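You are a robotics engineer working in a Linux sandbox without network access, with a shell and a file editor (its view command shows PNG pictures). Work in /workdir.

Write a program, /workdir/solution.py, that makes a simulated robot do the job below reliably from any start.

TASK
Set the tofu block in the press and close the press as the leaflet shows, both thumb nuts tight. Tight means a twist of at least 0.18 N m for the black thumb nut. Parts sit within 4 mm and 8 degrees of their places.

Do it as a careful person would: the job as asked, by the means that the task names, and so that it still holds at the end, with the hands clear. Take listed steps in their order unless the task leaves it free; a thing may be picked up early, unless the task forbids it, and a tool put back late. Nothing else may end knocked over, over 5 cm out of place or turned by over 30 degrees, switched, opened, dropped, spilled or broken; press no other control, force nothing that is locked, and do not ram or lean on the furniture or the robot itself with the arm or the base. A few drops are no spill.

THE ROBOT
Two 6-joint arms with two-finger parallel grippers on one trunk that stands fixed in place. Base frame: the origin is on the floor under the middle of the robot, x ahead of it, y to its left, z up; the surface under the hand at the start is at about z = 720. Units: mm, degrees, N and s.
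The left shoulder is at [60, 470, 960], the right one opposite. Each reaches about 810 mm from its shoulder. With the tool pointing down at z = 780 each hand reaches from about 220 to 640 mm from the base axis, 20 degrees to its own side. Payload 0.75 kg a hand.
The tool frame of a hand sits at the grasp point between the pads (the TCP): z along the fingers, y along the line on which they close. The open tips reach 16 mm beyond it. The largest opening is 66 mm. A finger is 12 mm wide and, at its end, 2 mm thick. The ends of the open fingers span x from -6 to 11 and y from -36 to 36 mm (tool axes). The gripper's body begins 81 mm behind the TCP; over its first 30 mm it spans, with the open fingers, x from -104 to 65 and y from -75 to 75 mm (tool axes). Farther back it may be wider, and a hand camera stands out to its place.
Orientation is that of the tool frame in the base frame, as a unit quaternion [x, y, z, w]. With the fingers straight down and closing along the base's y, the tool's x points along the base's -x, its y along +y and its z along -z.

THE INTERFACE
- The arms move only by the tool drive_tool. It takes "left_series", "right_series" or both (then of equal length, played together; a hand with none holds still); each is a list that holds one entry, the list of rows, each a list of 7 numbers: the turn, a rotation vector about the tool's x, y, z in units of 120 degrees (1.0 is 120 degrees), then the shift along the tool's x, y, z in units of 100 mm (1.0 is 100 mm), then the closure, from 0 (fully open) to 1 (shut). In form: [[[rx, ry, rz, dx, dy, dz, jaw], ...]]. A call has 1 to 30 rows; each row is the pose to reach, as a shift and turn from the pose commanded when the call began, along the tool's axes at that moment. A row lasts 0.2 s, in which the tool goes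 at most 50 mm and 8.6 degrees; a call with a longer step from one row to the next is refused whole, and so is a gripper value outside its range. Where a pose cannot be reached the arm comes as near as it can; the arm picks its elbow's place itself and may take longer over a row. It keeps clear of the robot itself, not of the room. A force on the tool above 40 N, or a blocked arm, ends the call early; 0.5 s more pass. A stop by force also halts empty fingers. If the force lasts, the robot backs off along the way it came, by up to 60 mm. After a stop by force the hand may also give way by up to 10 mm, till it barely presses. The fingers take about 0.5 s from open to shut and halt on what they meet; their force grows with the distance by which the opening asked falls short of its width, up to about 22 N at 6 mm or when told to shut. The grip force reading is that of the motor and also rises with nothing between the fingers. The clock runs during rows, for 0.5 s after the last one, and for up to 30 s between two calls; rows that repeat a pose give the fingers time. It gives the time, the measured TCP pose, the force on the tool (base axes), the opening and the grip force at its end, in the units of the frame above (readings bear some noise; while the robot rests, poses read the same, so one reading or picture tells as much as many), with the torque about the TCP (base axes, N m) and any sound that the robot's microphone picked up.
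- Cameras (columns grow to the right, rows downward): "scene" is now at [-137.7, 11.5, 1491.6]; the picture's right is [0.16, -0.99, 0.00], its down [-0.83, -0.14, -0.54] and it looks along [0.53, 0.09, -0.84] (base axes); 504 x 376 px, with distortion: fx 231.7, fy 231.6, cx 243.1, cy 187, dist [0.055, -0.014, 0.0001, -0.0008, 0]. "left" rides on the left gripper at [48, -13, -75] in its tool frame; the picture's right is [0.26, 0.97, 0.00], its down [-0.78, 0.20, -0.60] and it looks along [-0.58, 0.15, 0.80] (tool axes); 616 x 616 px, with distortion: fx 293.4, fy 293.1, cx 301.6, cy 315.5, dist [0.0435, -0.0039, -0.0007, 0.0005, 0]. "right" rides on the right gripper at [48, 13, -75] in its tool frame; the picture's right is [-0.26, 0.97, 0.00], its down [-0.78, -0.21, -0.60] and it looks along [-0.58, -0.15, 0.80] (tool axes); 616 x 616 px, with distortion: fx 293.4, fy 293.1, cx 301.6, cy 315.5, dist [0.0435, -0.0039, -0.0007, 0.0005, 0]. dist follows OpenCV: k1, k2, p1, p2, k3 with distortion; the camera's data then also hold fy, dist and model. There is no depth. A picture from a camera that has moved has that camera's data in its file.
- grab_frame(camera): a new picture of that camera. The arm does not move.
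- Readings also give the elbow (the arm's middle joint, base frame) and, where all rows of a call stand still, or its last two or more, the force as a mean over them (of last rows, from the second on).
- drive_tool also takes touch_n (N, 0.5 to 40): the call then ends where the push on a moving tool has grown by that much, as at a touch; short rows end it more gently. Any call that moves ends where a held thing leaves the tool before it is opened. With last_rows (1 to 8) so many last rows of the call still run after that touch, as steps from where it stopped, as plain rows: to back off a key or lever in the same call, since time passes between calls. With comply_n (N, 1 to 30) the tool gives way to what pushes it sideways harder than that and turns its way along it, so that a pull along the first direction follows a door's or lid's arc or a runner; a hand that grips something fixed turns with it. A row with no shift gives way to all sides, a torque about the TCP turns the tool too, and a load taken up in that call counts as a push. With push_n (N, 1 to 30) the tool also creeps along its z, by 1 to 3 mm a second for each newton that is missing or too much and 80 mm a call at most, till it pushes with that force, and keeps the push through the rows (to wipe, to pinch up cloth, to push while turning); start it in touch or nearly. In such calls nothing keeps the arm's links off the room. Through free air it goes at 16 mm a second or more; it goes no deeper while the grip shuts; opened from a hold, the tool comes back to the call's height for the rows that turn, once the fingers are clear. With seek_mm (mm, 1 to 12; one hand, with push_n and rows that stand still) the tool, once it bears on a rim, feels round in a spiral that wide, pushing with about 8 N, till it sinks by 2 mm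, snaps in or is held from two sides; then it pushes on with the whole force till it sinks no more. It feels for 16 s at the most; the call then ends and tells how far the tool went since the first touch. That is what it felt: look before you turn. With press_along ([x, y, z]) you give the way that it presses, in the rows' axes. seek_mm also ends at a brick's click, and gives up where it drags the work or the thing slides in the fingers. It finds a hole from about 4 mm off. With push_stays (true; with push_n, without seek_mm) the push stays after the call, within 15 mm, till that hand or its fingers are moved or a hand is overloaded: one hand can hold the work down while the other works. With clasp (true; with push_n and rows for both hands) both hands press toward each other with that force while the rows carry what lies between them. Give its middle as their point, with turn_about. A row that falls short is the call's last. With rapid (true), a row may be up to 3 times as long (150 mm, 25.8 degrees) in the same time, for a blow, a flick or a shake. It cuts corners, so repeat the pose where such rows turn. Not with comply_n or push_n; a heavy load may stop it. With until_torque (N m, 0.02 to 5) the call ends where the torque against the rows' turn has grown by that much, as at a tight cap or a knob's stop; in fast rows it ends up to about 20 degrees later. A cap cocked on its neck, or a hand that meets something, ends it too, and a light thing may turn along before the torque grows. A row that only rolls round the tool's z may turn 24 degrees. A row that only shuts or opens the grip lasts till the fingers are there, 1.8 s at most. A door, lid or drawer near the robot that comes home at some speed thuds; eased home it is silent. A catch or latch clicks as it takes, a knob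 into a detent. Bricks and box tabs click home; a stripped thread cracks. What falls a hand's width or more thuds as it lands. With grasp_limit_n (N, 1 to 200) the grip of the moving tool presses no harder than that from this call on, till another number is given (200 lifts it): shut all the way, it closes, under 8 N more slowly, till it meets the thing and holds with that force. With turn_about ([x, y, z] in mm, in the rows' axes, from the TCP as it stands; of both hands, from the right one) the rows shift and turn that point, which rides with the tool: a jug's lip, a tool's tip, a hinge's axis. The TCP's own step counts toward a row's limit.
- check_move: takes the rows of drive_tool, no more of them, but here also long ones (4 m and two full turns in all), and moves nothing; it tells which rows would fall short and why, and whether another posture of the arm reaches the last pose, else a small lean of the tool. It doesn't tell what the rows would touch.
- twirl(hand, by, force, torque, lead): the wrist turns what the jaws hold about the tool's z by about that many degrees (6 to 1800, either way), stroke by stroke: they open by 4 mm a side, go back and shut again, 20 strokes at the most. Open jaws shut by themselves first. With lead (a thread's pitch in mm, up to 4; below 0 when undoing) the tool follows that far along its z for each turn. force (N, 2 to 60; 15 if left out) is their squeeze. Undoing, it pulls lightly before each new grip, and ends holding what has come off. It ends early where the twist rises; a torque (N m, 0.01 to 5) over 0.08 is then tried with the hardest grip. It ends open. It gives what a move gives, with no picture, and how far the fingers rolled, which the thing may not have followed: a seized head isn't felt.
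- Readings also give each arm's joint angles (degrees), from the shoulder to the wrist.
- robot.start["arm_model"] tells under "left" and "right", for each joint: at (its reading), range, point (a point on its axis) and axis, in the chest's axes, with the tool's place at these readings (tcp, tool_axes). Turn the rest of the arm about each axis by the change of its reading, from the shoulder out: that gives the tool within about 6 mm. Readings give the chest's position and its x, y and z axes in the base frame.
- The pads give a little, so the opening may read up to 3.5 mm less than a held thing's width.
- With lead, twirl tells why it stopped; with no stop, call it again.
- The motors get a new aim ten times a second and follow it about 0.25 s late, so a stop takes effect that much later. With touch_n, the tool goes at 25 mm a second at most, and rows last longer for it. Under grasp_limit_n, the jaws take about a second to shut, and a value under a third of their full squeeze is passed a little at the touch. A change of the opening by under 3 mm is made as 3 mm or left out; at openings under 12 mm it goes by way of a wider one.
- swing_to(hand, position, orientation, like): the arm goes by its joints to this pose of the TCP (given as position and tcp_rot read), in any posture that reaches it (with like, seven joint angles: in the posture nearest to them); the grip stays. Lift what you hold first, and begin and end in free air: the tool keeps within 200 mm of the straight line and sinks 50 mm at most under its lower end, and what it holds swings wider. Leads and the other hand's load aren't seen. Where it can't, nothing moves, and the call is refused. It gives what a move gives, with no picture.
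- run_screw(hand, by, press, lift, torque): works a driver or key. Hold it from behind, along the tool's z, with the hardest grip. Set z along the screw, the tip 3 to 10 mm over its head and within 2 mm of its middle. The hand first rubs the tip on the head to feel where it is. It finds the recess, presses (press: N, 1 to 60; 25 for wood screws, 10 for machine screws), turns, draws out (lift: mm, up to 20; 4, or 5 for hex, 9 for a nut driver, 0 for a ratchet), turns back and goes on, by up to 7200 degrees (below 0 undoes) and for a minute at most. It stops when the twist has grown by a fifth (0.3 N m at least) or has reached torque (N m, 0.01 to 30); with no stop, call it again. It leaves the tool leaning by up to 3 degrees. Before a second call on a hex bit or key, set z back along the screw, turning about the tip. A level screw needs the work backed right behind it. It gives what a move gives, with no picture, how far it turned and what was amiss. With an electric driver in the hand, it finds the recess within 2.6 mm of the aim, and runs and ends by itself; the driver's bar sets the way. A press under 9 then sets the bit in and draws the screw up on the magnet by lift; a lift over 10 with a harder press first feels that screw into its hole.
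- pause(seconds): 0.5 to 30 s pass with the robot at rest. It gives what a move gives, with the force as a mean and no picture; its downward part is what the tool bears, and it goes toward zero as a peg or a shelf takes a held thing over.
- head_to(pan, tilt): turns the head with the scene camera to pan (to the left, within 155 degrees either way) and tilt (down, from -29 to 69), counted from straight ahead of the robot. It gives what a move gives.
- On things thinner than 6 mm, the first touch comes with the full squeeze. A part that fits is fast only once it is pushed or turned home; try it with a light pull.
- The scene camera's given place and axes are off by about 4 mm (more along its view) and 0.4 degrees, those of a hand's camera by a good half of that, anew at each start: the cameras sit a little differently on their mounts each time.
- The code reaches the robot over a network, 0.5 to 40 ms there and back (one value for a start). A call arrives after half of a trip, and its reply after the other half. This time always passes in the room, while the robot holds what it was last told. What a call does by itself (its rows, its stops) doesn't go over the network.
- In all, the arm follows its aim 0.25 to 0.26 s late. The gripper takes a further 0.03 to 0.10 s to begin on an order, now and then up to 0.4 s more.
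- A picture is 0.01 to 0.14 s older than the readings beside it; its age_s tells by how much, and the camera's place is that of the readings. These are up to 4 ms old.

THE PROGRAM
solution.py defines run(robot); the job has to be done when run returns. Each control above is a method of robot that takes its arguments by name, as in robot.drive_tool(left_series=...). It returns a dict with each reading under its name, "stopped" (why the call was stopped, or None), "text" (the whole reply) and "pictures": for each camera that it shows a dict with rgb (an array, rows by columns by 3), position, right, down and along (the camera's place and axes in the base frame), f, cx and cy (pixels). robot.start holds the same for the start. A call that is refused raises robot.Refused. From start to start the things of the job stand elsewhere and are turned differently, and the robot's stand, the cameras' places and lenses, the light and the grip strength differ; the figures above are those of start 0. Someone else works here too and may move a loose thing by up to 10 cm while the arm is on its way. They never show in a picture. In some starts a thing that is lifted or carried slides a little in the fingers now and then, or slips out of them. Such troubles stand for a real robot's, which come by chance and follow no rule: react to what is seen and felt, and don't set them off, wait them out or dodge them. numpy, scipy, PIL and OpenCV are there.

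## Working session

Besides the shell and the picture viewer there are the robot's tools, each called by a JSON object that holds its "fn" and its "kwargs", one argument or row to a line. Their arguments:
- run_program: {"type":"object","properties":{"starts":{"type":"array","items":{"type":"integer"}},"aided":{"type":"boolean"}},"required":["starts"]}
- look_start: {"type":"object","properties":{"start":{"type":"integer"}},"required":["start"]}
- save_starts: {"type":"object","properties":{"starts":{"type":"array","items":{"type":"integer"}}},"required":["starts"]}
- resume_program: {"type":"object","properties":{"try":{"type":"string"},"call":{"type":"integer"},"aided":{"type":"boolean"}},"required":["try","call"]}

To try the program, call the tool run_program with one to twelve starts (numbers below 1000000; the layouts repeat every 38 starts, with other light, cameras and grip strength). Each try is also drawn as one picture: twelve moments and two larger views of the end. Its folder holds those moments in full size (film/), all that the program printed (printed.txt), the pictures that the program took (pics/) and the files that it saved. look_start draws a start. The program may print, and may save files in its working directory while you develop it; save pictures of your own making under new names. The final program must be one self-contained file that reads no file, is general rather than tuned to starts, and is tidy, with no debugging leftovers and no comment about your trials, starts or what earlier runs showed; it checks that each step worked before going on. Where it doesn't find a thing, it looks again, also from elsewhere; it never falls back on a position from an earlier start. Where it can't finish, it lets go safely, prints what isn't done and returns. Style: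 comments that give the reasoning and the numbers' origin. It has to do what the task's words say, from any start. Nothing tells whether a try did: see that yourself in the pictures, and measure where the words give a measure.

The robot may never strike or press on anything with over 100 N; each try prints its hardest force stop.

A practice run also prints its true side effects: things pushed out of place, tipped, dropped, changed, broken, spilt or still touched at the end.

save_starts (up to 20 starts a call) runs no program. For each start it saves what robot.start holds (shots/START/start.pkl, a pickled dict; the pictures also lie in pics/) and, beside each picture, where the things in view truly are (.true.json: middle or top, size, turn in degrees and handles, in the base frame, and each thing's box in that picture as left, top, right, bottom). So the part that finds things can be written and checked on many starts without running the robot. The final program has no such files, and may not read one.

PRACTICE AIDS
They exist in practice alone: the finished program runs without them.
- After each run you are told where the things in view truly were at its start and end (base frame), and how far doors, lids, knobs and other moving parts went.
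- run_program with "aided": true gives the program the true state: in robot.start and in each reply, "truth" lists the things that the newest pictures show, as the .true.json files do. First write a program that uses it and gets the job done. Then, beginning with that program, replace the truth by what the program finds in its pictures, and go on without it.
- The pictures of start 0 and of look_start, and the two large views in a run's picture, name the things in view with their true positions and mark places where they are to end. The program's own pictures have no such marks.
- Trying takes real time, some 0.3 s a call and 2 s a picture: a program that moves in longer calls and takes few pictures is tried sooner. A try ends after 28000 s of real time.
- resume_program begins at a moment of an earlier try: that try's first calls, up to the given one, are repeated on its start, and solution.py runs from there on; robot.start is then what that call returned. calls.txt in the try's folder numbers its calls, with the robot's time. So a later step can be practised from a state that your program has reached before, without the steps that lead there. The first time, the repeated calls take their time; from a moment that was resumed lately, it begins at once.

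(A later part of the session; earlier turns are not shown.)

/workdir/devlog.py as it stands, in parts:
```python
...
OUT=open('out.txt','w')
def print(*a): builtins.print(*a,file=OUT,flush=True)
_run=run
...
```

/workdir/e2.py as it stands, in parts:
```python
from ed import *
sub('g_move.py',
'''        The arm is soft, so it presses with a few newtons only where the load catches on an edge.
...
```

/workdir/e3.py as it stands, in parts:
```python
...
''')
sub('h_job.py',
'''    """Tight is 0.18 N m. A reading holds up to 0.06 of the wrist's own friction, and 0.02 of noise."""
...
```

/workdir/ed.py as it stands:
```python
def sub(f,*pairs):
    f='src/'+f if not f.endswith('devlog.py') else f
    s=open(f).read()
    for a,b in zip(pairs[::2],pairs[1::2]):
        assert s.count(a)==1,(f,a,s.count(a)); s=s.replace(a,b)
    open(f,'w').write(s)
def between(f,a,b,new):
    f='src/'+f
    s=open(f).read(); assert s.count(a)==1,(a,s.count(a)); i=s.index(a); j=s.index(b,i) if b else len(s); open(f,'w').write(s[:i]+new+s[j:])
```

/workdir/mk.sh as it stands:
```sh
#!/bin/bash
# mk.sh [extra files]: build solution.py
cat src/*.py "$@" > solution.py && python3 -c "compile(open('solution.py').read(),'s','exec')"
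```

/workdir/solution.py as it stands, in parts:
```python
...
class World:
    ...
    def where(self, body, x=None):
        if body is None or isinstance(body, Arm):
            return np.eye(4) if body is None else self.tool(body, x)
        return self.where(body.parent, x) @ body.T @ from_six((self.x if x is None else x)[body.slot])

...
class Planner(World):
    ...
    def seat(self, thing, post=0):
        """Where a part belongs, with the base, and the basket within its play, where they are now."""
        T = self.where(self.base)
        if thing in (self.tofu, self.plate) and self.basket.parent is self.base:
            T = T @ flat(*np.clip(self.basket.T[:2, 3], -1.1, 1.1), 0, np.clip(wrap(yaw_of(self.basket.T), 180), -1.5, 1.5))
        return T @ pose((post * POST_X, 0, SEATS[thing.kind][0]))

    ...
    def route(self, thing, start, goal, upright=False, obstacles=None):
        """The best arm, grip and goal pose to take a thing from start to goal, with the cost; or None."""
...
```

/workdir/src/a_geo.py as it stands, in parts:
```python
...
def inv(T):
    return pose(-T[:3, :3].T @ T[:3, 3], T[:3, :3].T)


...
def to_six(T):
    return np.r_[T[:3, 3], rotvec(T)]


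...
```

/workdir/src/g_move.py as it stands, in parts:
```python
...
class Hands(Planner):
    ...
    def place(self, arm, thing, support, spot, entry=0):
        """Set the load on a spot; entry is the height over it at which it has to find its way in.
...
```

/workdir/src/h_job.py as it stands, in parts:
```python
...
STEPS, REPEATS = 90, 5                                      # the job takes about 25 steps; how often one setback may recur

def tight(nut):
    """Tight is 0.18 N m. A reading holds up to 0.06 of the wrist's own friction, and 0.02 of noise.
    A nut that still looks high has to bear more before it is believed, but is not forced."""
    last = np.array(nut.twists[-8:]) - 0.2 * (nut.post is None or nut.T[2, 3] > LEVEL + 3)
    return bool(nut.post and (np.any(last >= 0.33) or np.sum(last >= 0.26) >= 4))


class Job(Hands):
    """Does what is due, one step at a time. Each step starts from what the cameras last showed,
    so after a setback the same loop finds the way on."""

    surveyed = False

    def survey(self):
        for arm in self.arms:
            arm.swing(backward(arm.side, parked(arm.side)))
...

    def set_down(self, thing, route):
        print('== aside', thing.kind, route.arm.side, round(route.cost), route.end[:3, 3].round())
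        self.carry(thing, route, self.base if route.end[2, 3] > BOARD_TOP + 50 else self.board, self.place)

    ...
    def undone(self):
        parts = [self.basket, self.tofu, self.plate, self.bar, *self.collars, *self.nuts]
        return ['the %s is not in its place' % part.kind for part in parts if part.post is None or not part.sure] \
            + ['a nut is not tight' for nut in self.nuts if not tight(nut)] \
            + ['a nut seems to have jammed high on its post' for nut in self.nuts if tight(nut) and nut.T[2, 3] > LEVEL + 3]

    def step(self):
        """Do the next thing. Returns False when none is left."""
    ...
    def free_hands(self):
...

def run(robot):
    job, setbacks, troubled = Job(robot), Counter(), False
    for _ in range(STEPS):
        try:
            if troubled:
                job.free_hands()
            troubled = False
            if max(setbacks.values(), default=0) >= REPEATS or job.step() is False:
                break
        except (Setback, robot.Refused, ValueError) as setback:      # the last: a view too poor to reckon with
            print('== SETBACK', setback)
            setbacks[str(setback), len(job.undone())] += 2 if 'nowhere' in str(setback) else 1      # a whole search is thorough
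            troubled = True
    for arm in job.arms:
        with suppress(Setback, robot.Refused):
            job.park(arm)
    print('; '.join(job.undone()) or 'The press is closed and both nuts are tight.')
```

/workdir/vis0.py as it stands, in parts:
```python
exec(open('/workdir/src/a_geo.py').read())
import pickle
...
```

```bash
cd /workdir && grep -h "gripped 2[0-9]\|gripped 30" runs/03[578]*/out.txt | awk '{print int($3)}' | sort -n | uniq -c | tr '\n' ' '; cat > e4.py <<'E'
from ed import *
import re
between('h_job.py','def tight(nut):','class Job(Hands)',
'''def tight(nut):
    """Tight is 0.18 N m. A reading holds up to 0.06 of the wrist's own friction and 0.05 of noise;
    the rest is margin. From about 0.7 on, the base turns along and the pads ride over the lobes."""
    last = np.array(nut.twists[-8:])
    return bool(nut.post and (np.any(last >= 0.42) or np.sum(last >= 0.32) >= 3))


''')
for f in ('g_move.py','h_job.py'):
    s=open('src/'+f).read()
    s=re.sub(r"\n *print\('(   |== )(?!SETBACK).*",'',s)
    open('src/'+f,'w').write(s)
between('h_job.py','def run(robot):',None,
'''def run(robot):
    job, setbacks, troubled = Job(robot), Counter(), False
    mishaps = (Setback, robot.Refused, ValueError)          # the last: a view too poor to reckon with
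    for _ in range(STEPS):
        try:
            if troubled:
                job.free_hands()
            troubled = False
            if job.step() is False:
                break
        except mishaps as setback:
            print('Setback: %s.' % setback)
            setbacks[str(setback), len(job.undone())] += 2 if 'nowhere' in str(setback) else 1      # a whole search is thorough
            troubled = True
            if max(setbacks.values()) >= REPEATS:
                break
    for ending in [job.free_hands] * 2 * troubled + [partial(job.park, arm) for arm in job.arms]:
        with suppress(*mishaps):
            ending()
    print('Not done: %s.' % '; '.join(job.undone()) if job.undone() else 'The press is closed and both nuts are tight.')
''')
sub('h_job.py','''    def set_down(self, thing, route):
''','''    def set_down(self, thing, route):
        """Take a thing to a stopover, which is on the board or on the fitted bar."""
''')
s=open('src/a_geo.py').read()
open('src/a_geo.py','w').write('''"""Sets the tofu in the press and closes the press as the leaflet shows: base, basket, tofu, plate
(rib up), cross bar, two collars, two thumb nuts.

The arms are soft and their readings are off by some degrees, while the parts have 1 to 2 mm of
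play. So the edges of each part's shape are fitted to the hand cameras' pictures, and one Kalman
filter learns from these both where the things are and how the arms err. Each part is watched
while it is carried, and looked at again once it is in place. Where the press stands too far
off for upright hands, it is first slid nearer on its board.

Units are mm, degrees, N and N m; poses are in the robot's base frame unless said otherwise.
"""
'''+s)
d=open('devlog.py').read()
d=d.replace("def print(*a): builtins.print(*a,file=OUT,flush=True)","def print(*a): builtins.print(*[x.replace('Setback:','== SETBACK') if isinstance(x,str) else x for x in a],file=OUT,flush=True)")
d+='''
def hook(cls,name,before=None,after=None):
    f=getattr(cls,name)
    def g(*a,**k):
        if before: before(*a,**k)
        r=f(*a,**k)
        if after: after(r,*a,**k)
        return r
    setattr(cls,name,g)
hook(Hands,'sink',after=lambda r,s,arm,*a,**k: print('   sink',np.round(r,2),arm.push))
hook(Hands,'pick',after=lambda r,s,t,route: print('   gripped',route.arm.opening,route.arm.squeeze))
hook(Job,'carry',lambda s,t,r,sup,fin: print('==',getattr(fin,'__name__','install'),t.kind,r.arm.side,round(r.cost),r.end[:3,3].round(),to_six(r.grip).round()))
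hook(Job,'search',lambda s,t: print('== search',t.kind))
hook(Job,'screw',lambda s,nut,height,home: print('== screw',nut.post,round(height,1),home))
hook(Job,'turn_nut',after=lambda r,s,arm,nut,deg,**k: 'rest' in k and print('   twist',round(deg),round(arm.twist,2),round(arm.aim[5]-arm.q[5],2),arm.push,arm.opening))
hook(Job,'check_nut',after=lambda r,s,arm,nut: print('   nut',to_six(nut.T).round(1),to_six(s.where(s.base))[[0,1,5]].round(1)))
hook(Job,'seated',after=lambda r,s,t,post: r and print('== seated',t.kind,to_six(inv(s.seat(t,post))@s.where(t)).round(1)))
'''
open('devlog.py','w').write(d)
E
python3 e4.py && ./mk.sh && grep -n "print(" solution.py; python3 -m pyflakes solution.py 2>&1 | head; awk '{ if (length($0)>150) print FILENAME": "FNR": "length($0) }' src/*.py; sed -n '/^def tight/,$p' src/h_job.py
```

```text
      2 20      20 21      19 22       5 23       1 24       9 25       5 26       5 27       4 28       3 29       8 30       7 31      42 32      38 33 2017:            print('Setback: %s.' % setback)
2025:    print('Not done: %s.' % '; '.join(job.undone()) if job.undone() else 'The press is closed and both nuts are tight.')
python3.13: No module named pyflakes
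def tight(nut):
    """Tight is 0.18 N m. A reading holds up to 0.06 of the wrist's own friction and 0.05 of noise;
    the rest is margin. From about 0.7 on, the base turns along and the pads ride over the lobes."""
    last = np.array(nut.twists[-8:])
    return bool(nut.post and (np.any(last >= 0.42) or np.sum(last >= 0.32) >= 3))


class Job(Hands):
    """Does what is due, one step at a time. Each step starts from what the cameras last showed,
    so after a setback the same loop finds the way on."""

    surveyed = False

    def survey(self):
        for arm in self.arms:
            arm.swing(backward(arm.side, parked(arm.side)))
        self.robot.head_to(pan=0, tilt=55)
        self.overview(self.robot.grab_frame(camera='scene')['pictures']['scene'])
        for arm, side in zip(self.arms, (1, -1)):
            calibrated = False
            for x, y, z, yaw in SURVEY:
                self.travel(arm, downward((x, side * y, z), side * yaw))
                calibrated = calibrated or self.calibrate(arm, self.robot.grab_frame(camera=arm.side)['pictures'][arm.side])
                if calibrated:
                    self.look(arm)
            if not calibrated:
                raise Setback('the %s camera does not show its fingers' % arm.side)
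        self.surveyed = True

    def search(self, thing):
        """Look where it was, then with the head, then all over the table, till a hand camera has it."""
        def places():
            for yaw in (0, 70, -70):
                if thing.T is None:
                    for arm in self.arms:
                        self.park(arm)
                    self.overview(self.robot.grab_frame(camera='scene')['pictures']['scene'])
                if thing.T is not None:
                    yield self.where(thing)[:3, 3], yaw
            middle = 450 if self.board.T is None else self.where(self.board)[0, 3]
            for n, y in enumerate((-390, -240, -80, 80, 240, 390)):
                for x in (-90, 90)[::(-1) ** n]:
                    yield np.array([middle + x, y]), 0

        thing.tumbled = thing.kind in LIES
        for place, yaw in places():
            self.peer(place, yaw)
            if thing.sure:
                return
        raise Setback('the %s is nowhere to be seen' % thing.kind)

    def carry(self, thing, route, support, finish):
        """Take a thing up and finish with it at the route's end. A failure counts against that route."""
        before, spot = self.failures, inv(self.where(support)) @ route.end
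        self.failures += tuple((route.arm.side, T @ route.grip) for T in (self.where(thing), route.end))
        self.pick(thing, route)
        finish(route.arm, thing, support, spot)
        self.failures = before

    def set_down(self, thing, route):
        """Take a thing to a stopover, which is on the board or on the fitted bar."""
        self.carry(thing, route, self.base if route.end[2, 3] > BOARD_TOP + 50 else self.board, self.place)

    def set_aside(self, things, goal=None, reserved=()):
        """Take one of some things to a free place. If they are hemmed in, a neighbour goes first."""
        def room(thing):
            return gap(thing.shape, self.where(thing), things[0].shape, self.where(things[0]))

        others = [thing for thing in self.loose() if thing not in things and thing is not self.bar and room(thing) < 30]
        movers = things + sorted(others, key=room)
        for thing in movers:
            route = self.stopover(thing, goal if thing in things else None, reserved)
            if route:
                return self.set_down(thing, route)
        for thing in movers:
            T = self.where(thing)
            route = (tilt_of(T) > 20 or not self.route(thing, T, T)) and self.righting(thing)
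            if route:
                return self.carry(thing, route, self.board, self.tip)
        things[0].sure = False                              # it may not lie as it seemed to
        raise Setback('no hand gets at the %s' % things[0].kind)

    def pull_up_base(self, route, blocking, swept):
        """Slide the base to where both arms can work on it, once that way is clear."""
        if blocking:
            return self.set_aside(blocking, reserved=swept)
        self.carry(self.base, route, self.board, self.drag)

    def seated(self, thing, post):
        """Is a part in its place? A nut is as soon as it is on the tip of its post. The plate may
        seem too high, as the gap round it looks like its edge; on the basket's rim it would be tilted."""
        off = inv(self.seat(thing, post)) @ self.where(thing)
        height, tilt = {'nut': (9.5, 6), 'plate': (4.5, 3)}.get(thing.kind, (3, 6))
        return (np.linalg.norm(off[:2, 3]) < 3.3 and abs(off[2, 3]) < height and tilt_of(off) < tilt
                and (thing.period < 180 or abs(wrap(yaw_of(off), 180)) < 6))

    def install(self, parts):
        """Put the next of some like parts into the press, or find that it is there."""
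        posts = [0] if len(parts) == 1 else [k for k in (1, -1) if all(part.post != k for part in parts)]
        parts = [part for part in parts if part.post is None]
        for part in parts:
            for post in posts:
                if self.seated(part, post):
                    T = self.where(part)
                    height = (T if part.kind == 'nut' else self.seat(part, post))[2, 3]
                    part.post, part.tumbled = post, False
                    return self.put(part, flat(*T[:2, 3], height, yaw_of(T)), [0.4] * 6, self.base)
        pairs = list(zip(sorted(parts, key=lambda part: self.where(part)[1, 3]),
                         sorted(posts, key=lambda post: self.seat(parts[0], post)[1, 3])))
        for part, post in pairs:
            route = self.route(part, self.where(part), self.seat(part, post), part.kind == 'nut')
            detour = route and route.cost > 50 and self.stopover(part, self.seat(part, post))
            if detour and detour.cost + 30 < route.cost:    # two easy moves are surer than an awkward one
                return self.set_down(part, detour)
            if route:
                seat, entry = SEATS[part.kind]
                return self.carry(part, route, self.base, self.start_nut if part.kind == 'nut' else partial(self.place, entry=entry - seat))
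        self.set_aside([part], self.seat(part, post))

    # -- the nuts

    def start_nut(self, arm, nut, base, spot):
        """The tip of the post goes 2.5 mm into a nut before the thread begins; half a turn then holds it.
        A nut that rests on the tip's edge is hardly higher, but lies beside the axis."""
        self.bring(arm, nut, base, spot, 40)
        for _ in range(7):
            self.hover(arm, nut, base, spot, 18)
            if self.lower(arm, nut, base, spot, 5) < 8.6 and np.linalg.norm(self.offset(nut, base, spot)[:2]) < 1:
                on_axis = flat(*spot[:2, 3], 104.5, yaw_of(inv(self.where(base)) @ self.where(nut)))
                self.put(nut, self.where(base) @ on_axis, [0.15, 0.15, 0.5, 0.3, 0.3, 2], base)
                nut.post, nut.tumbled, nut.twists = int(np.sign(spot[0, 3])), False, []
                self.turn_nut(arm, nut, ROLL - arm.q[5])
                self.let_go(arm, nut)
                return self.go(arm, raised(self.tool(arm), 60), step=15)
        raise Setback('the nut does not go on its post')

    def turn_nut(self, arm, nut, degrees, **options):
        """Roll the wrist clockwise. That drags the base a little, and under load may turn it about the nut."""
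        start = arm.q[5]
        try:
            arm.roll(degrees, **options)
        finally:
            degrees = max(arm.q[5] - start, 0)
            nut.T = nut.T @ flat(0, 0, -PITCH * degrees / 360, -degrees)
            self.loosen(nut, np.array([0, 0, 0.8, 0.2, 0.2, 15]) * np.sqrt(degrees / 300))
            self.loosen(self.base, np.array([3.5, 3.5, 0, 0, 0, 3]) * np.sqrt(degrees / 300))
        along = np.array([0, -np.radians(nut.post * POST_X), 0, 0, 0, 1]) * min(0.6 * degrees, 7) * (arm.twist > BEARS)
        self.P[self.base.slot, self.base.slot] += np.outer(along, along)

    def tighten(self, arm, nut):
        """A stroke in short steps, with the twist read at rest after each. It ends early where the
        pads begin to ride over the lobes, and after 36 degrees under load, since the base may be turning along."""
        degrees, loaded, opening = 4, 0, arm.opening
        while arm.q[5] + degrees < ROLL and loaded < 36 and abs(arm.opening - opening) < 0.9 and not tight(nut):
            self.turn_nut(arm, nut, degrees, step=6, rest=3)
            nut.twists.append(arm.twist)
            loaded += degrees * (arm.twist > 0.17)
            degrees = 6 if arm.twist > BEARS else 12

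    def let_go(self, arm, nut):
        """Stop pressing, open, and roll back till the camera faces the press."""
        arm.follow([arm.q])
        arm.grip(opening_for(WIDTH['nut']))
        arm.roll(-arm.q[5])
        self.check_nut(arm, nut)

    def check_nut(self, arm, nut):
        self.jostle()
        for _ in range(2):
            self.look(arm)
            if nut.seen and self.base.seen:
                return
        nut.sure = self.base.sure = False
        raise Setback('the nut is not where it was')

    def screw(self, nut, height, home):
        """Run a nut down to a height in fast strokes of the wrist, and if asked on till it is tight."""
        def over(roll):
            T = downward(apply(self.where(nut), (0, 0, 6 + TIP[2])), 0)
            return T @ flat(0, 0, 0, roll - self.joints(arm, T)[5])

        arm = min(self.arms, key=lambda arm: np.linalg.norm(self.where(nut)[:2, 3] - SHOULDER[arm.side][:2]))
        self.travel(arm, raised(over(0), 45))
        arm.grip(opening_for(WIDTH['nut']))
        self.check_nut(arm, nut)
        for _ in range(12):
            free, bears = (nut.T[2, 3] - height) / PITCH * 360, max(nut.twists[-3:], default=0) > BEARS
            if tight(nut) or (free < 90 and not home):
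                return self.go(arm, raised(self.tool(arm), 60), step=15)
            # Roll back to where the pads meet two dales, and get onto the nut's axis.
            first = -60 if bears else 30 - ROLL
            first += wrap(yaw_of(inv(self.tool(arm)) @ self.where(nut)) + arm.q[5] - first, 60)
            arm.roll(first - arm.q[5])
            for _ in range(3):
                off = apply(inv(self.tool(arm)) @ self.where(nut), (0, 0, 6)) - TIP * [0, 0, 1]
                if np.linalg.norm(off[:2]) < 1.1 and abs(off[2]) < 3:
                    break
                self.sink(arm, over(first))
            arm.grip(0)
            if abs(arm.opening - 30.5) > 2.2:
                raise Setback('the fingers have missed the nut')
            self.go(arm, raised(self.tool(arm), -4), step=4)        # pressing keeps the base from turning along
            try:
                if free > 24 and not bears:
                    self.turn_nut(arm, nut, min(ROLL - arm.q[5], free), until_torque=0.25)
                if home or bears:
                    self.tighten(arm, nut)
            except Setback:                                 # it may bear sooner than it should: feel for that next
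                nut.twists.append(1.1 * BEARS)
            self.let_go(arm, nut)
        raise Setback('a nut does not get tight')

    # -- the order of things

    def undone(self):
        parts = [self.basket, self.tofu, self.plate, self.bar, *self.collars, *self.nuts]
        return ['the %s is not in its place' % part.kind for part in parts if part.post is None or not part.sure] \
            + ['a nut is not tight' for nut in self.nuts if not tight(nut)] \
            + ['a nut seems to have jammed high on its post' for nut in self.nuts if tight(nut) and nut.T[2, 3] > LEVEL + 3]

    def step(self):
        """Do the next thing. Returns False when none is left."""
        if not self.surveyed:
            return self.survey()
        for thing in self.things:
            if not thing.sure:
                return self.search(thing)
        groups = [group for group in ([self.basket], [self.tofu], [self.plate], [self.bar], self.collars, self.nuts)
                  if any(part.post is None for part in group)]
        reach = REACH + (20 if not groups else -2 if self.basket.post is None else 2)      # the fuller, the less it is moved
        plan = not self.workable(self.where(self.base), reach) and self.work_place()
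        if plan:
            return self.pull_up_base(*plan)
        if groups:
            return self.install(groups[0])
        # One nut alone only tips the bar, which bears once the two heights add up to those of a level
        # one. So the first is run down to its height, the second tightened, and then the first.
        low, high = sorted(self.nuts, key=lambda nut: nut.T[2, 3])
        if low.T[2, 3] > LEVEL + 0.5 and not tight(low) and not tight(high):
            return self.screw(low, LEVEL, home=False)
        for nut, other in ((high, low), (low, high)):
            if not tight(nut):
                return self.screw(nut, np.inf if tight(other) else 2 * LEVEL + 0.9 - other.T[2, 3], home=True)
        return False

    def free_hands(self):
        for arm in self.arms:
            if self.load(arm):
                self.put_back(arm, self.load(arm))
            if arm.opening < 62:
                arm.grip(min(arm.opening + 22, 66))
            if self.tool(arm)[2, 3] < SAFE:
                self.go(arm, self.tool(arm) @ pose((0, 0, -60)), step=15)
            arm.settle()
            arm.grip(66)
        self.jostle()


def run(robot):
    job, setbacks, troubled = Job(robot), Counter(), False
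    mishaps = (Setback, robot.Refused, ValueError)          # the last: a view too poor to reckon with
    for _ in range(STEPS):
        try:
            if troubled:
                job.free_hands()
            troubled = False
            if job.step() is False:
                break
        except mishaps as setback:
            print('Setback: %s.' % setback)
            setbacks[str(setback), len(job.undone())] += 2 if 'nowhere' in str(setback) else 1      # a whole search is thorough
            troubled = True
            if max(setbacks.values()) >= REPEATS:
                break
    for ending in [job.free_hands] * 2 * troubled + [partial(job.park, arm) for arm in job.arms]:
        with suppress(*mishaps):
            ending()
    print('Not done: %s.' % '; '.join(job.undone()) if job.undone() else 'The press is closed and both nuts are tight.')
```

```bash
cd /workdir; ls; cat mk.sh; wc -l src/*.py solution.py; ls runs | tail -5
```

```text
ba.py
ba006.pkl
cams006.pkl
ck.py
dev.py
devlog.py
e1.py
e2.py
e3.py
e4.py
ed.py
epi.py
exp1.py
exp10.py
exp11.py
exp12.py
exp13.py
exp14.py
exp15.py
exp16.py
exp17.py
exp2.py
exp3.py
exp4.py
exp5.py
exp6.py
exp7.py
exp8.py
exp9.py
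fcal.py
fing.pkl
ftri.py
fz.py
geo.pkl
geo.py
lay.py
lib0.py
mk.sh
ml.py
mont.py
n1.txt
n2.txt
o0.pkl
o1.pkl
o1.txt
o2.txt
old41.txt
pics
plot.py
replay.py
runs
sc.py
shots
show.py
sm.sh
solution.py
src
src_bak1
src_bak2
src_bak3
src_bak4
src_bak5
src_bak6
src_bak7
src_bak8
start0
strays.pkl
t1.py
t10.py
t11.py
t12.py
t13.py
t14.py
t15.py
t16.py
t17.py
t18.py
t19.py
t2.py
t20.py
t21.py
t22.py
t23.py
t24.py
t25.py
t26.py
t27.py
t28.py
t29.py
t3.py
t30.py
t31.py
t32.py
t33.py
t34.py
t35.py
t36.py
t37.py
t38.py
t39.py
t4.py
t40.py
t41.py
t42.py
t43.py
t44.py
t45.py
t46.py
t47.py
t48.py
t49.py
t5.py
t50.py
t51.py
t52.py
t53.py
t54.py
t55.py
t56.py
t57.py
t58.py
t59.py
t6.py
t60.py
t7.py
t8.py
t9.py
v
vis0.py
zoom.py
#!/bin/bash
# mk.sh [extra files]: build solution.py
cat src/*.py "$@" > solution.py && python3 -c "compile(open('solution.py').read(),'s','exec')"
    93 src/a_geo.py
   179 src/b_arm.py
   253 src/c_shapes.py
   224 src/d_see.py
   454 src/e_world.py
   257 src/f_plan.py
   273 src/g_move.py
   292 src/h_job.py
  2025 solution.py
  4050 total
038_start70
038_start72
038_start73
038_start74
038_start75
```

```bash
cd /workdir; cat src/h_job.py
```

```text
# ---------------------------------------------------------------- the job

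# Places (x, y, z) and headings from which the left hand surveys its half; the right one mirrors them.
SURVEY = ((400, 330, 1000, -90), (400, 130, 1000, -90), (380, 80, 960, -20), (470, 230, 970, 0), (330, 300, 980, 0))

PITCH = 1.25                                                # of the posts' thread (M8)
LEVEL = 97.7                                                # height of both nuts' undersides as they begin to press a level bar
BEARS = 0.13                                                # N m; a nut that runs free reads up to 0.1
ROLL = 158                                                  # how far the wrist is rolled either way; its stop is at 174
STEPS, REPEATS = 90, 5                                      # the job takes about 25 steps; how often one setback may recur


def tight(nut):
    """Tight is 0.18 N m. A reading holds up to 0.06 of the wrist's own friction and 0.05 of noise;
    the rest is margin. From about 0.7 on, the base turns along and the pads ride over the lobes."""
    last = np.array(nut.twists[-8:])
    return bool(nut.post and (np.any(last >= 0.42) or np.sum(last >= 0.32) >= 3))


class Job(Hands):
    """Does what is due, one step at a time. Each step starts from what the cameras last showed,
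    so after a setback the same loop finds the way on."""

    surveyed = False

    def survey(self):
        for arm in self.arms:
            arm.swing(backward(arm.side, parked(arm.side)))
        self.robot.head_to(pan=0, tilt=55)
        self.overview(self.robot.grab_frame(camera='scene')['pictures']['scene'])
        for arm, side in zip(self.arms, (1, -1)):
            calibrated = False
            for x, y, z, yaw in SURVEY:
                self.travel(arm, downward((x, side * y, z), side * yaw))
                calibrated = calibrated or self.calibrate(arm, self.robot.grab_frame(camera=arm.side)['pictures'][arm.side])
                if calibrated:
                    self.look(arm)
            if not calibrated:
                raise Setback('the %s camera does not show its fingers' % arm.side)
        self.surveyed = True

    def search(self, thing):
        """Look where it was, then with the head, then all over the table, till a hand camera has it."""
        def places():
            for yaw in (0, 70, -70):
                if thing.T is None:
                    for arm in self.arms:
                        self.park(arm)
                    self.overview(self.robot.grab_frame(camera='scene')['pictures']['scene'])
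                if thing.T is not None:
                    yield self.where(thing)[:3, 3], yaw
            middle = 450 if self.board.T is None else self.where(self.board)[0, 3]
            for n, y in enumerate((-390, -240, -80, 80, 240, 390)):
                for x in (-90, 90)[::(-1) ** n]:
                    yield np.array([middle + x, y]), 0

        thing.tumbled = thing.kind in LIES
        for place, yaw in places():
            self.peer(place, yaw)
            if thing.sure:
                return
        raise Setback('the %s is nowhere to be seen' % thing.kind)

    def carry(self, thing, route, support, finish):
        """Take a thing up and finish with it at the route's end. A failure counts against that route."""
        before, spot = self.failures, inv(self.where(support)) @ route.end
        self.failures += tuple((route.arm.side, T @ route.grip) for T in (self.where(thing), route.end))
        self.pick(thing, route)
        finish(route.arm, thing, support, spot)
        self.failures = before

    def set_down(self, thing, route):
        """Take a thing to a stopover, which is on the board or on the fitted bar."""
        self.carry(thing, route, self.base if route.end[2, 3] > BOARD_TOP + 50 else self.board, self.place)

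    def set_aside(self, things, goal=None, reserved=()):
        """Take one of some things to a free place. If they are hemmed in, a neighbour goes first."""
        def room(thing):
            return gap(thing.shape, self.where(thing), things[0].shape, self.where(things[0]))

        others = [thing for thing in self.loose() if thing not in things and thing is not self.bar and room(thing) < 30]
        movers = things + sorted(others, key=room)
        for thing in movers:
            route = self.stopover(thing, goal if thing in things else None, reserved)
            if route:
                return self.set_down(thing, route)
        for thing in movers:
            T = self.where(thing)
            route = (tilt_of(T) > 20 or not self.route(thing, T, T)) and self.righting(thing)
            if route:
                return self.carry(thing, route, self.board, self.tip)
        things[0].sure = False                              # it may not lie as it seemed to
        raise Setback('no hand gets at the %s' % things[0].kind)

    def pull_up_base(self, route, blocking, swept):
        """Slide the base to where both arms can work on it, once that way is clear."""
        if blocking:
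            return self.set_aside(blocking, reserved=swept)
        self.carry(self.base, route, self.board, self.drag)

    def seated(self, thing, post):
        """Is a part in its place? A nut is as soon as it is on the tip of its post. The plate may
        seem too high, as the gap round it looks like its edge; on the basket's rim it would be tilted."""
        off = inv(self.seat(thing, post)) @ self.where(thing)
        height, tilt = {'nut': (9.5, 6), 'plate': (4.5, 3)}.get(thing.kind, (3, 6))
        return (np.linalg.norm(off[:2, 3]) < 3.3 and abs(off[2, 3]) < height and tilt_of(off) < tilt
                and (thing.period < 180 or abs(wrap(yaw_of(off), 180)) < 6))

    def install(self, parts):
        """Put the next of some like parts into the press, or find that it is there."""
        posts = [0] if len(parts) == 1 else [k for k in (1, -1) if all(part.post != k for part in parts)]
        parts = [part for part in parts if part.post is None]
        for part in parts:
            for post in posts:
                if self.seated(part, post):
                    T = self.where(part)
                    height = (T if part.kind == 'nut' else self.seat(part, post))[2, 3]
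                    part.post, part.tumbled = post, False
                    return self.put(part, flat(*T[:2, 3], height, yaw_of(T)), [0.4] * 6, self.base)
        pairs = list(zip(sorted(parts, key=lambda part: self.where(part)[1, 3]),
                         sorted(posts, key=lambda post: self.seat(parts[0], post)[1, 3])))
        for part, post in pairs:
            route = self.route(part, self.where(part), self.seat(part, post), part.kind == 'nut')
            detour = route and route.cost > 50 and self.stopover(part, self.seat(part, post))
            if detour and detour.cost + 30 < route.cost:    # two easy moves are surer than an awkward one
                return self.set_down(part, detour)
            if route:
                seat, entry = SEATS[part.kind]
                return self.carry(part, route, self.base, self.start_nut if part.kind == 'nut' else partial(self.place, entry=entry - seat))
        self.set_aside([part], self.seat(part, post))

    # -- the nuts

    def start_nut(self, arm, nut, base, spot):
        """The tip of the post goes 2.5 mm into a nut before the thread begins; half a turn then holds it.
        A nut that rests on the tip's edge is hardly higher, but lies beside the axis."""
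        self.bring(arm, nut, base, spot, 40)
        for _ in range(7):
            self.hover(arm, nut, base, spot, 18)
            if self.lower(arm, nut, base, spot, 5) < 8.6 and np.linalg.norm(self.offset(nut, base, spot)[:2]) < 1:
                on_axis = flat(*spot[:2, 3], 104.5, yaw_of(inv(self.where(base)) @ self.where(nut)))
                self.put(nut, self.where(base) @ on_axis, [0.15, 0.15, 0.5, 0.3, 0.3, 2], base)
                nut.post, nut.tumbled, nut.twists = int(np.sign(spot[0, 3])), False, []
                self.turn_nut(arm, nut, ROLL - arm.q[5])
                self.let_go(arm, nut)
                return self.go(arm, raised(self.tool(arm), 60), step=15)
        raise Setback('the nut does not go on its post')

    def turn_nut(self, arm, nut, degrees, **options):
        """Roll the wrist clockwise. That drags the base a little, and under load may turn it about the nut."""
        start = arm.q[5]
        try:
            arm.roll(degrees, **options)
        finally:
            degrees = max(arm.q[5] - start, 0)
            nut.T = nut.T @ flat(0, 0, -PITCH * degrees / 360, -degrees)
            self.loosen(nut, np.array([0, 0, 0.8, 0.2, 0.2, 15]) * np.sqrt(degrees / 300))
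            self.loosen(self.base, np.array([3.5, 3.5, 0, 0, 0, 3]) * np.sqrt(degrees / 300))
        along = np.array([0, -np.radians(nut.post * POST_X), 0, 0, 0, 1]) * min(0.6 * degrees, 7) * (arm.twist > BEARS)
        self.P[self.base.slot, self.base.slot] += np.outer(along, along)

    def tighten(self, arm, nut):
        """A stroke in short steps, with the twist read at rest after each. It ends early where the
        pads begin to ride over the lobes, and after 36 degrees under load, since the base may be turning along."""
        degrees, loaded, opening = 4, 0, arm.opening
        while arm.q[5] + degrees < ROLL and loaded < 36 and abs(arm.opening - opening) < 0.9 and not tight(nut):
            self.turn_nut(arm, nut, degrees, step=6, rest=3)
            nut.twists.append(arm.twist)
            loaded += degrees * (arm.twist > 0.17)
            degrees = 6 if arm.twist > BEARS else 12

    def let_go(self, arm, nut):
        """Stop pressing, open, and roll back till the camera faces the press."""
        arm.follow([arm.q])
        arm.grip(opening_for(WIDTH['nut']))
        arm.roll(-arm.q[5])
        self.check_nut(arm, nut)

    def check_nut(self, arm, nut):
        self.jostle()
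        for _ in range(2):
            self.look(arm)
            if nut.seen and self.base.seen:
                return
        nut.sure = self.base.sure = False
        raise Setback('the nut is not where it was')

    def screw(self, nut, height, home):
        """Run a nut down to a height in fast strokes of the wrist, and if asked on till it is tight."""
        def over(roll):
            T = downward(apply(self.where(nut), (0, 0, 6 + TIP[2])), 0)
            return T @ flat(0, 0, 0, roll - self.joints(arm, T)[5])

        arm = min(self.arms, key=lambda arm: np.linalg.norm(self.where(nut)[:2, 3] - SHOULDER[arm.side][:2]))
        self.travel(arm, raised(over(0), 45))
        arm.grip(opening_for(WIDTH['nut']))
        self.check_nut(arm, nut)
        for _ in range(12):
            free, bears = (nut.T[2, 3] - height) / PITCH * 360, max(nut.twists[-3:], default=0) > BEARS
            if tight(nut) or (free < 90 and not home):
                return self.go(arm, raised(self.tool(arm), 60), step=15)
            # Roll back to where the pads meet two dales, and get onto the nut's axis.
            first = -60 if bears else 30 - ROLL
            first += wrap(yaw_of(inv(self.tool(arm)) @ self.where(nut)) + arm.q[5] - first, 60)
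            arm.roll(first - arm.q[5])
            for _ in range(3):
                off = apply(inv(self.tool(arm)) @ self.where(nut), (0, 0, 6)) - TIP * [0, 0, 1]
                if np.linalg.norm(off[:2]) < 1.1 and abs(off[2]) < 3:
                    break
                self.sink(arm, over(first))
            arm.grip(0)
            if abs(arm.opening - 30.5) > 2.2:
                raise Setback('the fingers have missed the nut')
            self.go(arm, raised(self.tool(arm), -4), step=4)        # pressing keeps the base from turning along
            try:
                if free > 24 and not bears:
                    self.turn_nut(arm, nut, min(ROLL - arm.q[5], free), until_torque=0.25)
                if home or bears:
                    self.tighten(arm, nut)
            except Setback:                                 # it may bear sooner than it should: feel for that next
                nut.twists.append(1.1 * BEARS)
            self.let_go(arm, nut)
        raise Setback('a nut does not get tight')

    # -- the order of things

    def undone(self):
        parts = [self.basket, self.tofu, self.plate, self.bar, *self.collars, *self.nuts]
        return ['the %s is not in its place' % part.kind for part in parts if part.post is None or not part.sure] \
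            + ['a nut is not tight' for nut in self.nuts if not tight(nut)] \
            + ['a nut seems to have jammed high on its post' for nut in self.nuts if tight(nut) and nut.T[2, 3] > LEVEL + 3]

    def step(self):
        """Do the next thing. Returns False when none is left."""
        if not self.surveyed:
            return self.survey()
        for thing in self.things:
            if not thing.sure:
                return self.search(thing)
        groups = [group for group in ([self.basket], [self.tofu], [self.plate], [self.bar], self.collars, self.nuts)
                  if any(part.post is None for part in group)]
        reach = REACH + (20 if not groups else -2 if self.basket.post is None else 2)      # the fuller, the less it is moved
        plan = not self.workable(self.where(self.base), reach) and self.work_place()
        if plan:
            return self.pull_up_base(*plan)
        if groups:
            return self.install(groups[0])
        # One nut alone only tips the bar, which bears once the two heights add up to those of a level
        # one. So the first is run down to its height, the second tightened, and then the first.
        low, high = sorted(self.nuts, key=lambda nut: nut.T[2, 3])
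        if low.T[2, 3] > LEVEL + 0.5 and not tight(low) and not tight(high):
            return self.screw(low, LEVEL, home=False)
        for nut, other in ((high, low), (low, high)):
            if not tight(nut):
                return self.screw(nut, np.inf if tight(other) else 2 * LEVEL + 0.9 - other.T[2, 3], home=True)
        return False

    def free_hands(self):
        for arm in self.arms:
            if self.load(arm):
                self.put_back(arm, self.load(arm))
            if arm.opening < 62:
                arm.grip(min(arm.opening + 22, 66))
            if self.tool(arm)[2, 3] < SAFE:
                self.go(arm, self.tool(arm) @ pose((0, 0, -60)), step=15)
            arm.settle()
            arm.grip(66)
        self.jostle()


def run(robot):
    job, setbacks, troubled = Job(robot), Counter(), False
    mishaps = (Setback, robot.Refused, ValueError)          # the last: a view too poor to reckon with
    for _ in range(STEPS):
        try:
            if troubled:
                job.free_hands()
            troubled = False
            if job.step() is False:
                break
        except mishaps as setback:
            print('Setback: %s.' % setback)
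            setbacks[str(setback), len(job.undone())] += 2 if 'nowhere' in str(setback) else 1      # a whole search is thorough
            troubled = True
            if max(setbacks.values()) >= REPEATS:
                break
    for ending in [job.free_hands] * 2 * troubled + [partial(job.park, arm) for arm in job.arms]:
        with suppress(*mishaps):
            ending()
    print('Not done: %s.' % '; '.join(job.undone()) if job.undone() else 'The press is closed and both nuts are tight.')
```

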